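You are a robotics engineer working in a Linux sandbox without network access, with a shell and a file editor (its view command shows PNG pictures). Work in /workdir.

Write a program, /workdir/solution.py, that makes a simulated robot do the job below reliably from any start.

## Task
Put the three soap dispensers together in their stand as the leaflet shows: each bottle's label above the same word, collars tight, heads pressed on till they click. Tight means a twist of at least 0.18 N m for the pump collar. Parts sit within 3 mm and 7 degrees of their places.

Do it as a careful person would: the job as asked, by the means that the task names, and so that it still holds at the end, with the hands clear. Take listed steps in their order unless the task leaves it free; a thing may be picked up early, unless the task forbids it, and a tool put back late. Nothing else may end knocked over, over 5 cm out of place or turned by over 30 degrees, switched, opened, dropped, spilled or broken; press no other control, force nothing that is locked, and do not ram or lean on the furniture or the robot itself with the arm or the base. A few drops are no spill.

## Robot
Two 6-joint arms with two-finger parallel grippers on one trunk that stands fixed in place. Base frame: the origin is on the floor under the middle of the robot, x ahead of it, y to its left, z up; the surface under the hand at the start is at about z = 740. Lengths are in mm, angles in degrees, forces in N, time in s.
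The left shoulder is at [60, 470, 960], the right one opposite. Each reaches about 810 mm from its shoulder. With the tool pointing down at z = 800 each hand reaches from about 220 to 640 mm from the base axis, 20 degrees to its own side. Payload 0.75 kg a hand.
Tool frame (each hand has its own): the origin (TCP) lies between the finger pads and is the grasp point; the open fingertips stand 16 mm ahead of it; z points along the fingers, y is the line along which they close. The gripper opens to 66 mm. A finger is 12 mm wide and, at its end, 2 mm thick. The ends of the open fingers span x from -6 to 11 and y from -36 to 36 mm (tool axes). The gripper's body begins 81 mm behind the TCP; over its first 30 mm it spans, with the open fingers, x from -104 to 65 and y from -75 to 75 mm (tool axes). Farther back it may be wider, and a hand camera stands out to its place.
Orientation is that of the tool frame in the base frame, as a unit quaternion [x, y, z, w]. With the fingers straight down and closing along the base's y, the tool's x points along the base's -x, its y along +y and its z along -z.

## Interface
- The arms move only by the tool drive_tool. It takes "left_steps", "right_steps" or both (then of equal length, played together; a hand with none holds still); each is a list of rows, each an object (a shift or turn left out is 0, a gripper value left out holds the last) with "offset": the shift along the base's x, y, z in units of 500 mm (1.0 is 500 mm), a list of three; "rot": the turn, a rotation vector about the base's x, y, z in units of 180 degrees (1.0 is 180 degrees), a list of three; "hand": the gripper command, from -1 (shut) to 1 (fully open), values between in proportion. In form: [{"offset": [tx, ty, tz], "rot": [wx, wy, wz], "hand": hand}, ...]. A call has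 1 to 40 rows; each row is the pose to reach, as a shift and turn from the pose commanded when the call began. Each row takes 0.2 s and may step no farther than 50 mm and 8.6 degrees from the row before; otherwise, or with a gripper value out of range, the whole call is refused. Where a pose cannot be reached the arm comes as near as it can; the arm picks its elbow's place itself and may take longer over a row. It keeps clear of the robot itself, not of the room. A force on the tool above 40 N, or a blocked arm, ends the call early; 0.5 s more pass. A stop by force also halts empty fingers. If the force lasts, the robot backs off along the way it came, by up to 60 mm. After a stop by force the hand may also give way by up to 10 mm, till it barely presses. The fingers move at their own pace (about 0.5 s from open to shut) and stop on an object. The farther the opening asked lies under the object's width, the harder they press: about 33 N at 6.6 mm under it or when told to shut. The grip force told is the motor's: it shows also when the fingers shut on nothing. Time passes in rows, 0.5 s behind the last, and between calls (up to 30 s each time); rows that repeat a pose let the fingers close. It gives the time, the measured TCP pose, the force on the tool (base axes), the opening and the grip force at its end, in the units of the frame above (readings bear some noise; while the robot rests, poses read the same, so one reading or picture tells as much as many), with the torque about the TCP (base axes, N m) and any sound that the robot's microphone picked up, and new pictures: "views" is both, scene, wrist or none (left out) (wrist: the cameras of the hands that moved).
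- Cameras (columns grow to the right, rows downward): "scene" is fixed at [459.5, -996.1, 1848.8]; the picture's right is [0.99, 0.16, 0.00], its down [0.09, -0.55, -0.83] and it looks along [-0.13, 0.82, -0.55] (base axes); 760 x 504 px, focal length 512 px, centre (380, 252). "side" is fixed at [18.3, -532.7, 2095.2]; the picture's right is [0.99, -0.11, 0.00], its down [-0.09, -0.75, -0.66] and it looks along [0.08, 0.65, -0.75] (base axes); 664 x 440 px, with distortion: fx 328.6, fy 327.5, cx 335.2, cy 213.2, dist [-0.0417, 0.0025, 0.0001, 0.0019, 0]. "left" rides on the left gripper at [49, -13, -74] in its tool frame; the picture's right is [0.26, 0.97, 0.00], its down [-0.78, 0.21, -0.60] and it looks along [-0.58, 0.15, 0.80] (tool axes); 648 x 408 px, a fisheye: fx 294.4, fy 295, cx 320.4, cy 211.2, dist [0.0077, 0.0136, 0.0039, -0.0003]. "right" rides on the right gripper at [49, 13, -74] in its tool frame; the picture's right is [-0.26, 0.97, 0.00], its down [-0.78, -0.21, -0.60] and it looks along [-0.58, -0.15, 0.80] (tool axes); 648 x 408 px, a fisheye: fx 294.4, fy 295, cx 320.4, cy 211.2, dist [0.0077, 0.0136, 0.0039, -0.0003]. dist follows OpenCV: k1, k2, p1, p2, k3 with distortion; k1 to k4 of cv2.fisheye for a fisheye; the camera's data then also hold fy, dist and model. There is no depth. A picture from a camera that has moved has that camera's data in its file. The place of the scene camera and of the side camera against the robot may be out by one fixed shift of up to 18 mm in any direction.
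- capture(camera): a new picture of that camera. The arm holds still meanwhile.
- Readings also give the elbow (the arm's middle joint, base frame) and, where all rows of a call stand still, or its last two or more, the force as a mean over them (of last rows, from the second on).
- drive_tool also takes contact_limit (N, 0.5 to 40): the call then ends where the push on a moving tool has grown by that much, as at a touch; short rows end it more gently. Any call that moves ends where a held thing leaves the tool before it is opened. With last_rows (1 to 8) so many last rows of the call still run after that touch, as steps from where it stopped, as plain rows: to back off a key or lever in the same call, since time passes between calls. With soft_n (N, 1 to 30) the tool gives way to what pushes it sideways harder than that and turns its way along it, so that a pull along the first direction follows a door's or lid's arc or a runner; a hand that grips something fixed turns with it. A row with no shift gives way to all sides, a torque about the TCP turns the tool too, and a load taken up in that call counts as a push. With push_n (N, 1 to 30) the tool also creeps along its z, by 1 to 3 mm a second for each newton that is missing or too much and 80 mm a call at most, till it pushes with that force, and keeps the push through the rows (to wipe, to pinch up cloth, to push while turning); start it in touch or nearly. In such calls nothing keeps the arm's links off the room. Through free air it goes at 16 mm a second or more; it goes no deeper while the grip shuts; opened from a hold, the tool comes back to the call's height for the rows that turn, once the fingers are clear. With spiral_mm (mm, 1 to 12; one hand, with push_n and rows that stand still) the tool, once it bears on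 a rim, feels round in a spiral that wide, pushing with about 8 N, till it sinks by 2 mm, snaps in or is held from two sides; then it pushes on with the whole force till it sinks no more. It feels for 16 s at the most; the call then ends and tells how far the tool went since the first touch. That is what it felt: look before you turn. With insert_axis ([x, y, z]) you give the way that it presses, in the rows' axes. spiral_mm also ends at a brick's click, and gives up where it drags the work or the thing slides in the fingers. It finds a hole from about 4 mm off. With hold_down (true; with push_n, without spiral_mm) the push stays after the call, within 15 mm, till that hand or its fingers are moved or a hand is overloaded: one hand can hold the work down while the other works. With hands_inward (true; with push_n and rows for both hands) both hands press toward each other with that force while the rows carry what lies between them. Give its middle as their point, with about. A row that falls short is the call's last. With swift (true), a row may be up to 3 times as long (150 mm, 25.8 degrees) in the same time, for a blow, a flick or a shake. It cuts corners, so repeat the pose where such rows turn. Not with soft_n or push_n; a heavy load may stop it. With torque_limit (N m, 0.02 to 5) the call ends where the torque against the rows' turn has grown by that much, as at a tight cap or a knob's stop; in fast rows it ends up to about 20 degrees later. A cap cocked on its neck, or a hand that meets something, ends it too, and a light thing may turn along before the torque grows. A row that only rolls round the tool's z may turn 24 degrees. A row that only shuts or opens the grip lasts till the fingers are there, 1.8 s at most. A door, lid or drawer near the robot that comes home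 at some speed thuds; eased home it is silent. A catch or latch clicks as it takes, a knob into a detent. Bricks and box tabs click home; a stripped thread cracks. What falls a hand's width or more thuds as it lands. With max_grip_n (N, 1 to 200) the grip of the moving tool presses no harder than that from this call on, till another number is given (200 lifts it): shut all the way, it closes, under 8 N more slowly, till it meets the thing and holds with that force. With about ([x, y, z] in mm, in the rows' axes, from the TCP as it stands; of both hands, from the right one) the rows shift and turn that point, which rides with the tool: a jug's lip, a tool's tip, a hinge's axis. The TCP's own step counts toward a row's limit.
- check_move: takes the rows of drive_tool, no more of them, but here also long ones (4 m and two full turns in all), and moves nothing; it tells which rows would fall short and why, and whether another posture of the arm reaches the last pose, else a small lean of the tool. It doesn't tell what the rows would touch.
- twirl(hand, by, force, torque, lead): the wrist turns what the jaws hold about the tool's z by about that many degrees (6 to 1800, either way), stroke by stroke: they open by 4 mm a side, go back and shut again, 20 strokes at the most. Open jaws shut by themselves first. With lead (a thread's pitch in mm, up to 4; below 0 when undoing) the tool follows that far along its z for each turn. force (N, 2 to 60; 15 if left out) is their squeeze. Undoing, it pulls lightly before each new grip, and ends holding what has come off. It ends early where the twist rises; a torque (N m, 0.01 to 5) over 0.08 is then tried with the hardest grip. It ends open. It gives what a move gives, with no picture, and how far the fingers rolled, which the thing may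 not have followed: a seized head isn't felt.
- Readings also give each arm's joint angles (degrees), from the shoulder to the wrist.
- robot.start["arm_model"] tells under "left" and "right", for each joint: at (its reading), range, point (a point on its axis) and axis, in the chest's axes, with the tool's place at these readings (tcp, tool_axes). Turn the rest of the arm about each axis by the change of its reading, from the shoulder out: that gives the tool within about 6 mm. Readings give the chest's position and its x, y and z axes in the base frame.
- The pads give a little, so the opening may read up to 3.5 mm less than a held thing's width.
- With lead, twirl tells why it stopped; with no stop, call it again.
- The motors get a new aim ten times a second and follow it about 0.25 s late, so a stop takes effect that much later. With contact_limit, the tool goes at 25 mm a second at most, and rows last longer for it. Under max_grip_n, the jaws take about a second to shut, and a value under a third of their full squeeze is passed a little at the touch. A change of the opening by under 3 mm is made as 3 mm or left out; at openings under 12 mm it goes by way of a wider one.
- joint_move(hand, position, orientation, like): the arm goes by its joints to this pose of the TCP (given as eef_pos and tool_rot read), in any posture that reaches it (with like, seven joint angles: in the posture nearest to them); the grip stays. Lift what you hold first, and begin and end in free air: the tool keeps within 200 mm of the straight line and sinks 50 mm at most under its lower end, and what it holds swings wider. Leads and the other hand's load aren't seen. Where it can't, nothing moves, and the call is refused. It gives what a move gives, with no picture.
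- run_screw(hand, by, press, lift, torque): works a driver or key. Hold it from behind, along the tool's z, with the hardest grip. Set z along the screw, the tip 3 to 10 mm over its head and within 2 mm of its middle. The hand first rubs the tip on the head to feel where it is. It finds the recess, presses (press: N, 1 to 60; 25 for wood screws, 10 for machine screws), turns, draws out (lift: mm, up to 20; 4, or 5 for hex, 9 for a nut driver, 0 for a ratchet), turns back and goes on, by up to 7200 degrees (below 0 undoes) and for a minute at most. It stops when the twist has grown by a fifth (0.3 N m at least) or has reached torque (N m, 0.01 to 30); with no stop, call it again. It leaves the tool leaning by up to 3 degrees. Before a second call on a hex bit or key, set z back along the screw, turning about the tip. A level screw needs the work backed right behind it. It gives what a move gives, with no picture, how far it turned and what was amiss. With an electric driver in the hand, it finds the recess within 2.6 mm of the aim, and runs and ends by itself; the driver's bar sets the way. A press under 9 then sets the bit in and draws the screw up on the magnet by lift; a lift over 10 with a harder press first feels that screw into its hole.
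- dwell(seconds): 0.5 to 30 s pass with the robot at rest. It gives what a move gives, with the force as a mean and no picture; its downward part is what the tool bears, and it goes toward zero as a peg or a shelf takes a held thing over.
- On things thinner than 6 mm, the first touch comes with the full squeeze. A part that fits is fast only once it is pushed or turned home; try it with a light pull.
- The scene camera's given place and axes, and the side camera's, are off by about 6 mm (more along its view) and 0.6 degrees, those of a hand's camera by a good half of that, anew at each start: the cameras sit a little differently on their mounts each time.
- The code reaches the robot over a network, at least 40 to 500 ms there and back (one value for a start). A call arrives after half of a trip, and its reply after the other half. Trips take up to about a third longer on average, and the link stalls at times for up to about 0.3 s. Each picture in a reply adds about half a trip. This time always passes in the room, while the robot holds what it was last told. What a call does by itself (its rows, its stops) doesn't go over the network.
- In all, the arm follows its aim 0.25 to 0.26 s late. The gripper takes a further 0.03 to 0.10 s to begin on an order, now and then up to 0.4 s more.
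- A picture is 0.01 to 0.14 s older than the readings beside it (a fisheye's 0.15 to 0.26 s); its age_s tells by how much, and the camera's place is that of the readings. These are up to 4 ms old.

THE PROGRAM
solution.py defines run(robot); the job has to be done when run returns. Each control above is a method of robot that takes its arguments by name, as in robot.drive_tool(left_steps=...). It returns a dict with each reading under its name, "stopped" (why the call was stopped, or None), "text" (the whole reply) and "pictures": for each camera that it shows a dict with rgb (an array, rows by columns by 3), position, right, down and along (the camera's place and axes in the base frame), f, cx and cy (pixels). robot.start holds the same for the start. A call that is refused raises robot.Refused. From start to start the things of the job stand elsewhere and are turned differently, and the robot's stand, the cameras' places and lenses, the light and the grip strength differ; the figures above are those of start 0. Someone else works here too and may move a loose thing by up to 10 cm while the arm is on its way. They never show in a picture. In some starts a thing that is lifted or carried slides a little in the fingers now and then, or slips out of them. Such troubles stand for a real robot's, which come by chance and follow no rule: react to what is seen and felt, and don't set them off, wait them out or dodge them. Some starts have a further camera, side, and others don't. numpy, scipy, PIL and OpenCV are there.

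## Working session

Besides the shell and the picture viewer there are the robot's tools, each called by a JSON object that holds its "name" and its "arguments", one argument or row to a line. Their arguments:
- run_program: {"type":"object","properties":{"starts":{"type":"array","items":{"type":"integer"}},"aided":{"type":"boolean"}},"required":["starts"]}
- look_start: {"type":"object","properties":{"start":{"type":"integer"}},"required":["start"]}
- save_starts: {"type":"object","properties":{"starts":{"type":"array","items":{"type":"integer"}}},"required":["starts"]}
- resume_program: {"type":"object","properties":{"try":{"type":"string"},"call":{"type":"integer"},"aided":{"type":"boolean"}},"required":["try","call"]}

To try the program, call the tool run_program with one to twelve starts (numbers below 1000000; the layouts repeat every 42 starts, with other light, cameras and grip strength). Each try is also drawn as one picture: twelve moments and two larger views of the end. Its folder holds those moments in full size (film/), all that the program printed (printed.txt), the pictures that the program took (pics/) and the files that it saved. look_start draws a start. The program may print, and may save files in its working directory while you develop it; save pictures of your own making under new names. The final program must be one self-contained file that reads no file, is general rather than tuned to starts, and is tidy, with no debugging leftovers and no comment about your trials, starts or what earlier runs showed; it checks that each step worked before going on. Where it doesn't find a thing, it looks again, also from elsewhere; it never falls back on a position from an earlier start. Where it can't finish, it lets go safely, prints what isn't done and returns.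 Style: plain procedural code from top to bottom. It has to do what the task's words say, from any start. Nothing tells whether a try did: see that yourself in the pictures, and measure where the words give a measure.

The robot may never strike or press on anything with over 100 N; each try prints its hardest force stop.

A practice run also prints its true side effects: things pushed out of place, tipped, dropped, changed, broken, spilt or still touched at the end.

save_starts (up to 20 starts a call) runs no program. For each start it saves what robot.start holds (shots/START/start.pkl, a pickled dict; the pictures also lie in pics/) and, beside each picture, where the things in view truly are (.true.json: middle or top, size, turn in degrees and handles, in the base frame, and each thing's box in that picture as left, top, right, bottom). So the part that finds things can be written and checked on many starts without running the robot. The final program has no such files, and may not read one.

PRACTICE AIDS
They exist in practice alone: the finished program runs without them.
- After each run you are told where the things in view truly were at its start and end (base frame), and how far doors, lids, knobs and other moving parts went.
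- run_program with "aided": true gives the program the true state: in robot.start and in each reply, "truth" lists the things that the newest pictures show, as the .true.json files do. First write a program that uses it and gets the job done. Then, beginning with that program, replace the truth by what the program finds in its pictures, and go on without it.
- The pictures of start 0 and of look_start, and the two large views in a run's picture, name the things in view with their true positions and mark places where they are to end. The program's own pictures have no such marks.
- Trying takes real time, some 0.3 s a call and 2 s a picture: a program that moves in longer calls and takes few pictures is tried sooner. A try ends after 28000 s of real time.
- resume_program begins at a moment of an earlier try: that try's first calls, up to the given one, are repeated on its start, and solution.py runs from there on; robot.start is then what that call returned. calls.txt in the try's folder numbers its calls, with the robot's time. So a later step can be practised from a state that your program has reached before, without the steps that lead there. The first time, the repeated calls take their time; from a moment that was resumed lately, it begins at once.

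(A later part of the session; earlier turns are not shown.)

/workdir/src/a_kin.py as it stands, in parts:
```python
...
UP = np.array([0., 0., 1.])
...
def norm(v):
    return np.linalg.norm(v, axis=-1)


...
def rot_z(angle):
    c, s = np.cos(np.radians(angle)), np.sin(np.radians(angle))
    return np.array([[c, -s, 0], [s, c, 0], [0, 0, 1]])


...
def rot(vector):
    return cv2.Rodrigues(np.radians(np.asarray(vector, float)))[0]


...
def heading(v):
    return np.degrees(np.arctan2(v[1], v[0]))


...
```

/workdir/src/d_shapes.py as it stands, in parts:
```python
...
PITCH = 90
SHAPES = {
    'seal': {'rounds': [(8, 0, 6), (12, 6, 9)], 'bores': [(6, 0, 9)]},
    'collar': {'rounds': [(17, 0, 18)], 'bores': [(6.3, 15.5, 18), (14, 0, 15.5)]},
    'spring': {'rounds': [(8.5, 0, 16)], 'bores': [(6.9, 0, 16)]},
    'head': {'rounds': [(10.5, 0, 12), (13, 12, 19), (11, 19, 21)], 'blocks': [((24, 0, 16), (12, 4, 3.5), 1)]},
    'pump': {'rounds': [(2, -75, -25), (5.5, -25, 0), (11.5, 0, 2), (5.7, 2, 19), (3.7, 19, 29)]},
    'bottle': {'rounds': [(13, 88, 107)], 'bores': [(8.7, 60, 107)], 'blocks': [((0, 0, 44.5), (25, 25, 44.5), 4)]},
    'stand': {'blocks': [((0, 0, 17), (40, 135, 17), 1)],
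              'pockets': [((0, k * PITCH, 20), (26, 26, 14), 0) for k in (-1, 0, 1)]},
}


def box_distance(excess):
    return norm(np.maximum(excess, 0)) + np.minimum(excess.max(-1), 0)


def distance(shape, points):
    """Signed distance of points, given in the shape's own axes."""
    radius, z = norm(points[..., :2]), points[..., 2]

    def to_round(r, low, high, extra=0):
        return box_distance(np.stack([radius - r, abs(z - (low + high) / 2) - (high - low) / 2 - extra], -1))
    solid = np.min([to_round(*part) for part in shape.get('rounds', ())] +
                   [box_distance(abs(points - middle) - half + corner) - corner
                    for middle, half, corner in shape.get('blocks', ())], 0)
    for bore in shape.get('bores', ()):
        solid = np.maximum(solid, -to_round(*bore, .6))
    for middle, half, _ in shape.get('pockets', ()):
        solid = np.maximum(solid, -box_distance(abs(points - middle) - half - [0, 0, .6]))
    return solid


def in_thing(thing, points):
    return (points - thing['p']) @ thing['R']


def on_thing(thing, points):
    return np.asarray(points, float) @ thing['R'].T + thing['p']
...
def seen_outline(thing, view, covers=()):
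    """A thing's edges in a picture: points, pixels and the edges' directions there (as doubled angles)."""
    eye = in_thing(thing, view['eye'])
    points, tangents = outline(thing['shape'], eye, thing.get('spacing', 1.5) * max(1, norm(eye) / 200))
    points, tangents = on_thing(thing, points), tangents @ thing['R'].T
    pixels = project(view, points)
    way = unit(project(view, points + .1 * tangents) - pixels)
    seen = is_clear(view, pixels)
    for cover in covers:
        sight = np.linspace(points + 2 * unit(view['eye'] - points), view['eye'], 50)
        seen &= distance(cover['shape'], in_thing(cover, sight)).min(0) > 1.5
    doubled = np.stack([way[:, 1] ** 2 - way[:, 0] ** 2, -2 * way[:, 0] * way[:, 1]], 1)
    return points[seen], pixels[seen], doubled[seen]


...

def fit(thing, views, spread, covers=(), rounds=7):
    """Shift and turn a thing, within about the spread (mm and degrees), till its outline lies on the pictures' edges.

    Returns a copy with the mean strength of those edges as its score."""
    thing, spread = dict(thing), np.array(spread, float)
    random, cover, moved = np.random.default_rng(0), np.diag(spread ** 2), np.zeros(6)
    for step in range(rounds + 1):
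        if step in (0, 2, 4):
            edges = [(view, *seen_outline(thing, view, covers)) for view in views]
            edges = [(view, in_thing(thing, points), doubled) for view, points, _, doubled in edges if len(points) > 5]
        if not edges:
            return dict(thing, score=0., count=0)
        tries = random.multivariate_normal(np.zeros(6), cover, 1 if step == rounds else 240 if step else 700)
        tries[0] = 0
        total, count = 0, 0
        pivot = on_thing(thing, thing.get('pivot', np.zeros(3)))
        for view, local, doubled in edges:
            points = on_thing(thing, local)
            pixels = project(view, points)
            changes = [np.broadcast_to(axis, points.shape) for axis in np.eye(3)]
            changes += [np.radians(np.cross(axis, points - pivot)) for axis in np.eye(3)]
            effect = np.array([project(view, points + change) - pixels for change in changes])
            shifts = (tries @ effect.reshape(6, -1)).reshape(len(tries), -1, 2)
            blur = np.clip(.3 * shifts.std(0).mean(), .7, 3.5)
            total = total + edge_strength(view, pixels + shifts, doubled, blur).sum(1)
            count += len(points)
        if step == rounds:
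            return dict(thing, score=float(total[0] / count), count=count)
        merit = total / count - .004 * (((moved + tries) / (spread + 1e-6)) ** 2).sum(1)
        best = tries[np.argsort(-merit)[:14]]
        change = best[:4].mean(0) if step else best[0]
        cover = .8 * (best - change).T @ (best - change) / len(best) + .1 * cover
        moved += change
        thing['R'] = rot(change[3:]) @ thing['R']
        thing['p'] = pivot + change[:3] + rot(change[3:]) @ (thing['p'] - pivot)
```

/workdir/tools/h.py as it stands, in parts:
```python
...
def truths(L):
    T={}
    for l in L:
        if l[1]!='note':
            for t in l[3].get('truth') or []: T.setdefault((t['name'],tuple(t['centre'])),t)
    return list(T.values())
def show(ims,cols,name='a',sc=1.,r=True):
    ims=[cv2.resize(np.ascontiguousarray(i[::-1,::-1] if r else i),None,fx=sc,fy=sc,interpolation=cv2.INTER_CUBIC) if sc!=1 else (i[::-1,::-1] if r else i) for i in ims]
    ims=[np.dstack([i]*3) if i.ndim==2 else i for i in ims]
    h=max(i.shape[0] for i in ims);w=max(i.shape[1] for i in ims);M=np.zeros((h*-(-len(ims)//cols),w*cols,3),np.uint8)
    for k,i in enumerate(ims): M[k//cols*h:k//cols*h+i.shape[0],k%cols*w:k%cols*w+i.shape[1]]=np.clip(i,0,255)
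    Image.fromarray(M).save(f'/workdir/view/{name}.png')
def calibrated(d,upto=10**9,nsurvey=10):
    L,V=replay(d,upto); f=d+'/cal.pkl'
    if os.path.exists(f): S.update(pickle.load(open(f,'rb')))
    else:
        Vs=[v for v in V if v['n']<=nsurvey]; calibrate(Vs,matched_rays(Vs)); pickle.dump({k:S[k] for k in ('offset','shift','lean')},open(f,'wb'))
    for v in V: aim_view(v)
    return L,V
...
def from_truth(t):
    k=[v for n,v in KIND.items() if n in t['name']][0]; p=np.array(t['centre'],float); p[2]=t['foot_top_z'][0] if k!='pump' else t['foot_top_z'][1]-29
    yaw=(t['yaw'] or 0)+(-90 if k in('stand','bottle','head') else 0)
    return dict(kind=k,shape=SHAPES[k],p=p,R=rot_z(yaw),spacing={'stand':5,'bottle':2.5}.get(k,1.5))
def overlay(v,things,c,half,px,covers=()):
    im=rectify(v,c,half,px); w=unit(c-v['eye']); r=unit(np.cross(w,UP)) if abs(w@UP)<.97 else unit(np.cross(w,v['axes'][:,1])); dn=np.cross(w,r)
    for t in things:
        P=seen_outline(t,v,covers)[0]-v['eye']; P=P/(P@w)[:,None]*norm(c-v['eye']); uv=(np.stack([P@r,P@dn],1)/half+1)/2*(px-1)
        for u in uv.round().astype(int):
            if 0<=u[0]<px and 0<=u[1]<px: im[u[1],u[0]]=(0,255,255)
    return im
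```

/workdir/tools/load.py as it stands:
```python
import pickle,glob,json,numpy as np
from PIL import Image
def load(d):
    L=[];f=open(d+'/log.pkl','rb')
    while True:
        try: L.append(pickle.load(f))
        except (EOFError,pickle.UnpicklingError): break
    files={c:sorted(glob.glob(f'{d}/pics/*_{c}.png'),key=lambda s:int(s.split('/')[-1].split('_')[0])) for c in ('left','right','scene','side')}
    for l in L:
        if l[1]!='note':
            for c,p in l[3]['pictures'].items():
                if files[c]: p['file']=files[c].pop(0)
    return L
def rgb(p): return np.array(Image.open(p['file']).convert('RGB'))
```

View /workdir/view/a.png

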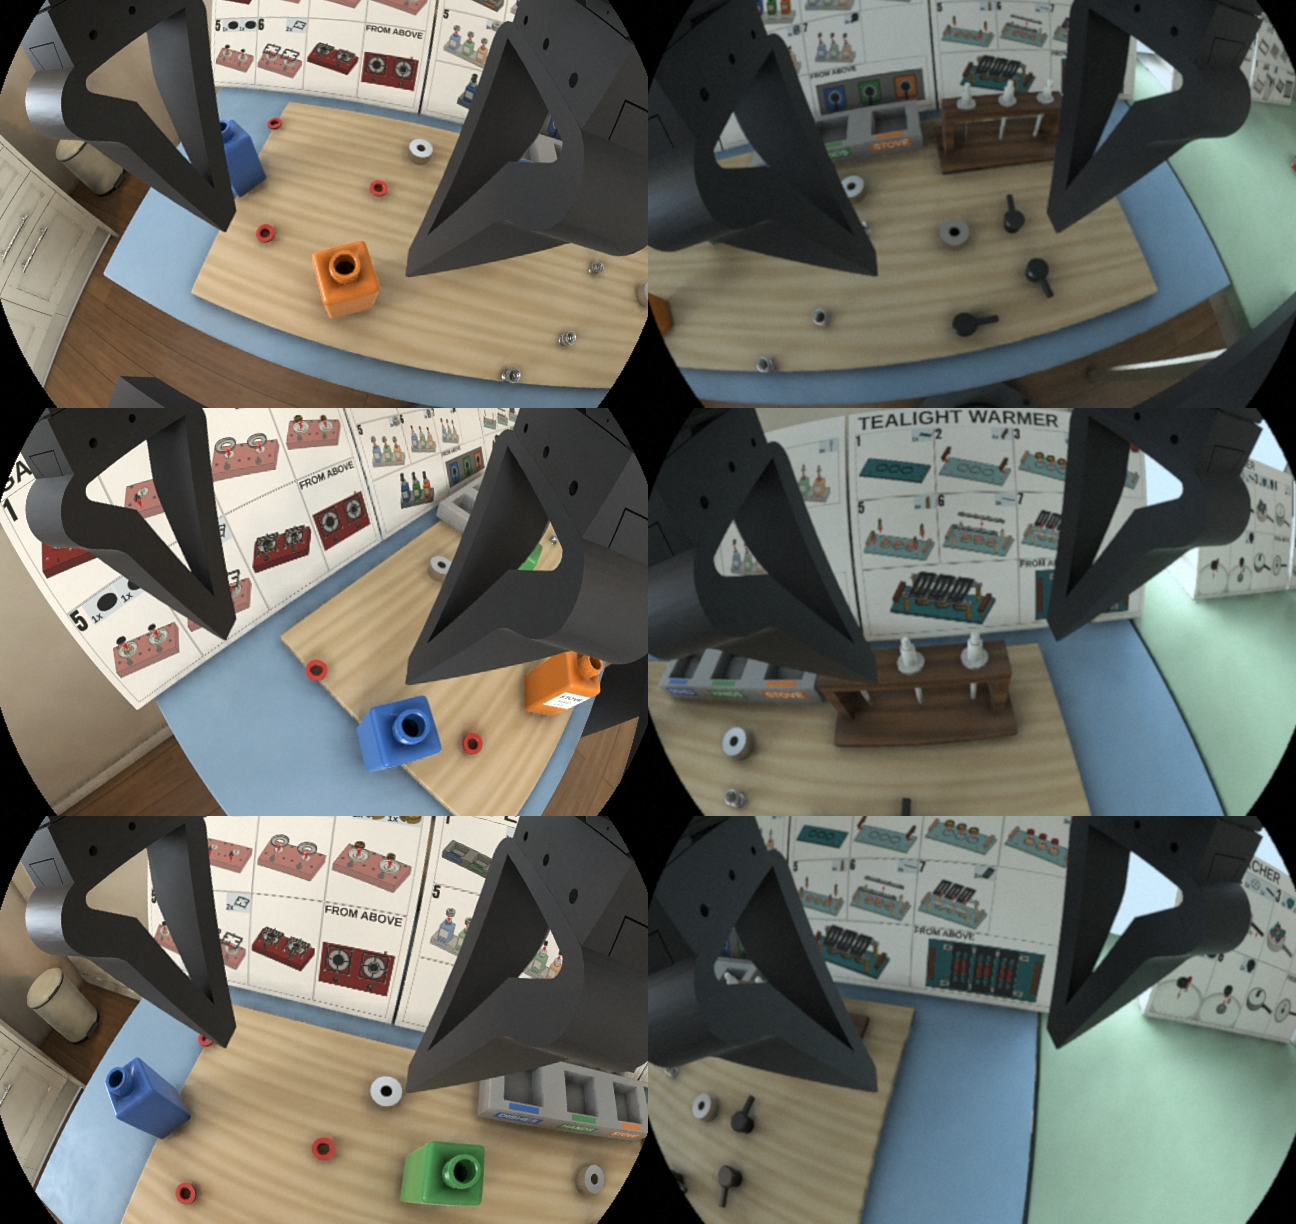

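```bash
cd /workdir; cat > /tmp/a.py <<'E'
exec(open('/workdir/tools/h.py').read())
for d in sorted(glob.glob('runs/009*')):
    L=load(d); st=[(l[0],t['centre'],t['yaw'],t['tilt']) for l in L if l[1]!='note' for t in l[3].get('truth') or [] if 'stand' in t['name']]
    u=[s for i,s in enumerate(st) if i==0 or s[1:]!=st[i-1][1:]]
    print(d,u,open(d+'/printed.txt').read().splitlines()[-1][-40:])
    for l in L[-8:-3]:
        if l[1]!='note' and len(u)>1: print('   ',l[0],l[3]['left_eef_pos'],l[3]['left_ft_force'],l[3]['left_wrist_torque'],l[3]['left_opening'],l[3]['right_opening'])
print(L[-1][3]['text'])
E
python /tmp/a.py | cut -c1-250 | head -70
```

```text
runs/009_start44 [(0, [520.0, 138.0, 769.0], -91.0, 0), (65, [521.0, 137.0, 769.0], -91.0, 0), (66, [507.0, 141.0, 779.0], -91.0, 5), (67, [508.0, 141.0, 780.0], -91.0, 5), (68, [506.0, 141.0, 778.0], -91.0, 5), (69, [430.0, 66.0, 769.0], -85.0, 0), 
    66 [513.5, 182.3, 793.4] [20.1, -12.8, -30.0] [0.31, -0.31, 0.02] 38.3 66.0
    67 [513.8, 182.1, 794.1] [21.1, -13.7, -30.1] [0.34, -0.34, 0.07] 38.3 66.0
    68 [512.2, 182.9, 791.8] [-12.3, 7.2, -3.6] [-0.23, -0.33, -0.01] 38.3 66.0
    69 [430.3, 106.3, 781.5] [10.4, 3.3, -1.9] [-0.44, 0.14, 0.27] 38.6 66.0
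    70 [418.2, 95.1, 780.8] [10.1, -0.4, 0.9] [0.22, 0.12, -0.06] 53.8 66.0
runs/009_start48 [(0, [477.0, -34.0, 769.0], -92.0, 0), (76, [470.0, -46.0, 782.0], -93.0, 4), (77, [470.0, -45.0, 783.0], -93.0, 4), (78, [465.0, -48.0, 773.0], -94.0, 2), (79, [434.0, -66.0, 769.0], -95.0, 0)] 09909437141), array([-60., -30.,   0.]
    77 [289.4, 446.3, 1023.0] [3.3, -0.5, 0.7] [0.0, -0.08, 0.01] 65.7 38.2
    78 [289.3, 446.3, 1023.0] [0.5, 0.7, 1.5] [0.07, 0.3, -0.02] 65.7 38.4
    79 [289.4, 446.3, 1022.9] [0.9, 0.7, 0.8] [0.07, 0.27, 0.03] 65.7 38.2
    80 [289.4, 446.3, 1022.9] [0.8, 0.0, 1.5] [0.07, 0.22, 0.01] 65.7 52.3
    81 [289.4, 446.3, 1022.8] [0.8, -0.1, 1.0] [0.08, 0.18, 0.03] 65.7 52.3
runs/009_start49 [(0, [512.0, 159.0, 769.0], -91.0, 0), (51, [513.0, 159.0, 769.0], -91.0, 0), (53, [513.0, 158.0, 769.0], -91.0, 0), (63, [512.0, 160.0, 769.0], -91.0, 0), (64, [504.0, 169.0, 785.0], -91.0, 4), (65, [504.0, 168.0, 786.0], -91.0, 4),
    65 [502.5, 121.3, 803.7] [11.5, -9.2, -22.9] [-0.65, -0.25, -0.02] 39.0 65.9
    66 [496.5, 121.8, 794.6] [-9.0, 6.1, -7.6] [-0.27, 0.09, 0.0] 39.0 65.9
    67 [382.1, 102.8, 784.4] [16.1, -3.9, -3.2] [0.1, 0.04, -0.4] 38.4 65.9
    68 [367.5, 95.7, 781.6] [10.4, -6.8, -2.6] [0.37, 0.18, -0.16] 53.1 65.9
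    69 [354.4, 84.7, 941.6] [1.4, -1.8, -5.3] [-0.15, -0.19, -0.01] 52.5 65.9
runs/009_start50 [(0, [595.0, 260.0, 769.0], 97.0, 0), (85, [596.0, 258.0, 769.0], 96.0, 0), (86, [584.0, 258.0, 783.0], 97.0, 4), (87, [584.0, 258.0, 784.0], 97.0, 4), (88, [578.0, 260.0, 774.0], 97.0, 2), (89, [545.0, 258.0, 769.0], 100.0, 0), (90,
    87 [584.7, 299.0, 799.8] [17.5, -5.6, -26.1] [0.57, -0.36, 0.02] 38.4 66.1
    88 [578.0, 300.9, 789.7] [-19.8, 6.0, -8.1] [0.23, -0.31, 0.07] 38.4 66.1
    89 [541.2, 297.9, 784.2] [21.5, -3.2, -4.9] [0.22, 0.35, 0.34] 38.4 66.1
    90 [535.1, 289.8, 782.4] [11.3, -2.8, -4.9] [0.03, -0.29, -0.05] 52.4 66.1
    91 [531.9, 282.7, 942.1] [1.3, 0.1, -6.3] [-0.15, -0.19, -0.01] 52.1 66.1
runs/009_start52 [(0, [511.0, 99.0, 769.0], 0.0, 0), (69, [514.0, 98.0, 769.0], 0.0, 0), (70, [506.0, 109.0, 780.0], -1.0, 5), (71, [507.0, 109.0, 781.0], -1.0, 5), (72, [505.0, 111.0, 777.0], -2.0, 4), (73, [329.0, 183.0, 768.0], -2.0, 1), (74, [329
    69 [465.6, 84.6, 780.6] [-10.7, 8.6, 6.8] [-0.43, -0.73, 0.07] 38.2 66.1
    70 [459.1, 96.4, 796.8] [11.0, -11.6, -25.8] [-0.22, 0.19, -0.06] 38.2 66.1
    71 [459.5, 96.3, 797.7] [12.3, -11.6, -25.5] [-0.22, 0.22, -0.03] 38.2 66.1
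    72 [457.6, 98.8, 792.4] [-14.2, 13.1, -4.5] [-0.29, -0.59, -0.09] 38.3 66.1
    73 [278.4, 169.6, 782.3] [10.0, -10.1, -10.7] [0.31, -0.21, -0.27] 38.2 66.1
runs/009_start53 [(0, [445.0, 70.0, 769.0], 73.0, 0), (77, [434.0, 80.0, 779.0], 73.0, 6), (78, [434.0, 80.0, 780.0], 73.0, 6), (79, [432.0, 81.0, 776.0], 74.0, 4), (80, [414.0, 143.0, 769.0], 71.0, 0), (82, [415.0, 147.0, 769.0], 71.0, 0)] 750613336
    78 [440.1, 125.4, 795.4] [12.2, -11.9, -28.1] [0.33, -0.24, 0.03] 38.2 66.0
    79 [437.8, 127.2, 791.7] [-12.5, 11.8, -4.9] [-0.53, -0.17, 0.08] 38.2 66.0
    80 [420.8, 188.8, 781.3] [7.7, -16.1, -4.8] [0.6, -0.01, 0.21] 38.2 66.0
    81 [420.4, 188.5, 781.5] [-1.8, 0.4, -0.8] [-0.03, -0.11, -0.05] 52.3 66.0
    82 [434.4, 212.6, 939.0] [0.7, -0.4, -6.5] [-0.2, -0.21, -0.05] 52.3 66.0
runs/009_start57 [(0, [612.0, 137.0, 769.0], -89.0, 0)] kind 0
runs/009_start64 [(0, [565.0, 214.0, 769.0], -89.0, 0)] kind 0
runs/009_start66 [(0, [476.0, 330.0, 769.0], -84.0, 0)] : the left arm has no straight way there
runs/009_start72 [(0, [564.0, 120.0, 769.0], -92.0, 0), (75, [564.0, 119.0, 769.0], -92.0, 0), (76, [550.0, 126.0, 778.0], -91.0, 4), (77, [550.0, 126.0, 778.0], -92.0, 4), (78, [548.0, 127.0, 772.0], -91.0, 2), (79, [533.0, 155.0, 769.0], -93.0, 0),
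    76 [553.8, 171.1, 800.6] [13.5, -8.4, -24.3] [0.25, -0.27, 0.06] 38.4 65.9
    77 [554.0, 170.9, 801.8] [14.9, -9.4, -24.6] [0.23, -0.25, 0.01] 38.4 65.9
    78 [550.2, 172.4, 795.0] [-12.7, 8.0, -5.6] [-0.57, -0.19, 0.13] 38.4 65.9
    79 [536.2, 201.4, 790.1] [11.7, -16.4, -0.2] [0.5, 0.31, 0.46] 38.4 65.9
    80 [538.3, 209.3, 788.2] [10.6, -11.8, -1.3] [0.04, 0.28, 0.05] 53.8 65.9
clock: 175.4
left_eef_pos: [279.2, 449.0, 1031.2]
left_tool_rot: [-0.013, 1.0, -0.007, 0.012]
left_ft_force: [6.8, -1.1, 1.9]
left_wrist_torque: [0.09, -0.3, -0.02]
left_opening: 52.4
left_grip_force: 0.0
left_joint angles: [4.9, -27.2, 0.0, 121.6, 0.6, 84.1, 6.3]
left_elbow: [-24.0, 476.9, 1253.9]
right_eef_pos: [285.4, -453.8, 1015.4]
right_tool_rot: [-0.008, 1.0, -0.017, 0.004]
right_ft_force: [-2.6, 0.1, -1.1]
right_wrist_torque: [0.02, -0.08, -0.01]
right_opening: 65.9
right_grip_force: 0.1
right_joint angles: [5.9, -24.9, 0.0, 122.9, -2.0, 81.7, 5.2]
right_elbow: [-12.0, -477.0, 1257.0]
left joints allow a turn about the tool's z of: [180.0, -170.0]
chest position: [-0.0, -0.1, 960.0]
chest axes: [[1.0, 0.0, 0.0], [0.0, 1.0, 0.0], [0.0, 0.0, 1.0]]
stops so far: 2, the hardest at 40 N
```

```bash
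cd /workdir; python - <<'E'
import re
s=open('src/d_shapes.py').read()
a=s.index("SHAPES = {"); b=s.index("def box_distance")
s=s[:a]+'''SHAPES = {
    'seal': {'rounds': [(7.7, 0, 6.4), (12.1, 6.4, 9)], 'bores': [(6.2, 0, 9)]},
    'collar': {'rounds': [(17.1, 0, 18)], 'bores': [(6.5, 15.5, 18), (14, 0, 15.5)]},
    'spring': {'rounds': [(8.4, 0, 15.5)], 'bores': [(6.9, 0, 15.5)]},
    'head': {'rounds': [(11, 0, 13), (13, 13, 19.2), (11.1, 19.2, 21)], 'blocks': [((24, 0, 16.1), (12.4, 3.9, 3.1), 1)]},
    'pump': {'rounds': [(2, -75, -25), (5.5, -25, 0), (11.7, 0, 2), (5.9, 2, 20), (3.8, 20, 29)]},
    'bottle': {'rounds': [(12.6, 88, 107)], 'bores': [(8.8, 60, 107)],
               'blocks': [((0, 0, 44.8), (24.9, 24.9, 44.8), 4.6)]},
    'stand': {'blocks': [((0, 0, 17), (40, 135, 17), 1)],
              'pockets': [((0, k * PITCH, 20), (25.8, 25.8, 14), 0) for k in (-1, 0, 1)]},
    'rack': {'blocks': [((0, 0, 5), (40, 85, 5), 1), ((0, 0, 44), (18, 85, 44), 1)]},
}


def skin_points(shape):
    """Points on the outer edges of a shape."""
    ring = np.array([rot_z(angle)[:, 0] for angle in range(0, 360, 30)])
    points = [r * ring + z * UP for r, low, high in shape.get('rounds', ()) for z in (low, high)]
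    points += [box_points(*np.transpose([np.subtract(middle, half), np.add(middle, half)]), step=45)
               for middle, half, _ in shape.get('blocks', ())]
    return np.vstack(points)


def box_points(*ranges, step=20):
    grid = np.meshgrid(*[np.linspace(low, high, int((high - low) / step) + 2) for low, high in ranges])
    return np.stack(grid, -1).reshape(-1, 3)


def new_thing(kind, p, R, **more):
    skin = skin_points(SHAPES[kind])
    middle = np.array([0, 0, (skin[:, 2].min() + skin[:, 2].max()) / 2])
    return dict(kind=kind, shape=SHAPES[kind], p=np.array(p, float), R=R, skin=skin, middle=middle,
                radius=norm(skin - middle).max(), spacing={'stand': 5, 'bottle': 2.5}.get(kind, 1.5),
                pivot=10 * UP if kind == 'pump' else middle, **more)


'''+s[b:]
s=s.replace('''def fit(thing, views, spread, covers=(), rounds=7):
    """Shift and turn a thing, within about the spread (mm and degrees), till its outline lies on the pictures' edges.

    Returns''','''def fit(thing, views, spread, covers=(), rounds=7, axes=np.eye(3)):
    """Shift and turn a thing till its outline lies on the pictures' edges.

    The spread (mm and degrees, along and about the axes) is how far it may be off. Returns''')
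s=s.replace('''for axis in np.eye(3)]
            changes += [np.radians(np.cross(axis, points - pivot)) for axis in np.eye(3)]''','''for axis in axes.T]
            changes += [np.radians(np.cross(axis, points - pivot)) for axis in axes.T]''')
s=s.replace('''        thing['R'] = rot(change[3:]) @ thing['R']
        thing['p'] = pivot + change[:3] + rot(change[3:]) @ (thing['p'] - pivot)''','''        turn = rot(axes @ change[3:])
        thing['R'], thing['p'] = turn @ thing['R'], pivot + axes @ change[:3] + turn @ (thing['p'] - pivot)''')
s=s.replace("thing.get('spacing', 1.5)","thing['spacing']").replace("thing.get('pivot', np.zeros(3))","thing['pivot']")
open('src/d_shapes.py','w').write(s)
s=open('tools/h.py').read()
s=s.replace("return dict(kind=k,shape=SHAPES[k],p=p,R=rot_z(yaw),spacing={'stand':5,'bottle':2.5}.get(k,1.5))","return new_thing(k,p,rot_z(yaw))")
open('tools/h.py','w').write(s)
E
cat > /tmp/a.py <<'E'
exec(open('/workdir/tools/h.py').read())
L,V=calibrated('runs/009_start57'); T=truths(L)
P=[from_truth(t) for t in T if 'soap' in t['name']]
Vs=[v for v in V if v['hand']=='right']
P=[fit(p,Vs,[6,4,3,0,0,0]) for p in P]; print([(p['p'],p['score']) for p in P])
P.sort(key=lambda p:p['p'][1])
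rack=new_thing('rack',P[1]['p']-[0,0,88],rot_z(heading(P[2]['p']-P[0]['p'])-90)); rack['spacing']=3
c=P[1]['p']-[0,0,40]
show([overlay(v,[rack]+P,c,120,520) for v in Vs if v['n'] in (2,4,5,6,9,10)],3,r=False)
E
python /tmp/a.py
```

```text
[(array([559.76, -57.57, 838.22]), 0.45242303002631196), (array([ 559.95, -112.66,  838.32]), 0.5047546854626195), (array([ 560.29, -167.87,  838.17]), 0.5102455542477556)]
```

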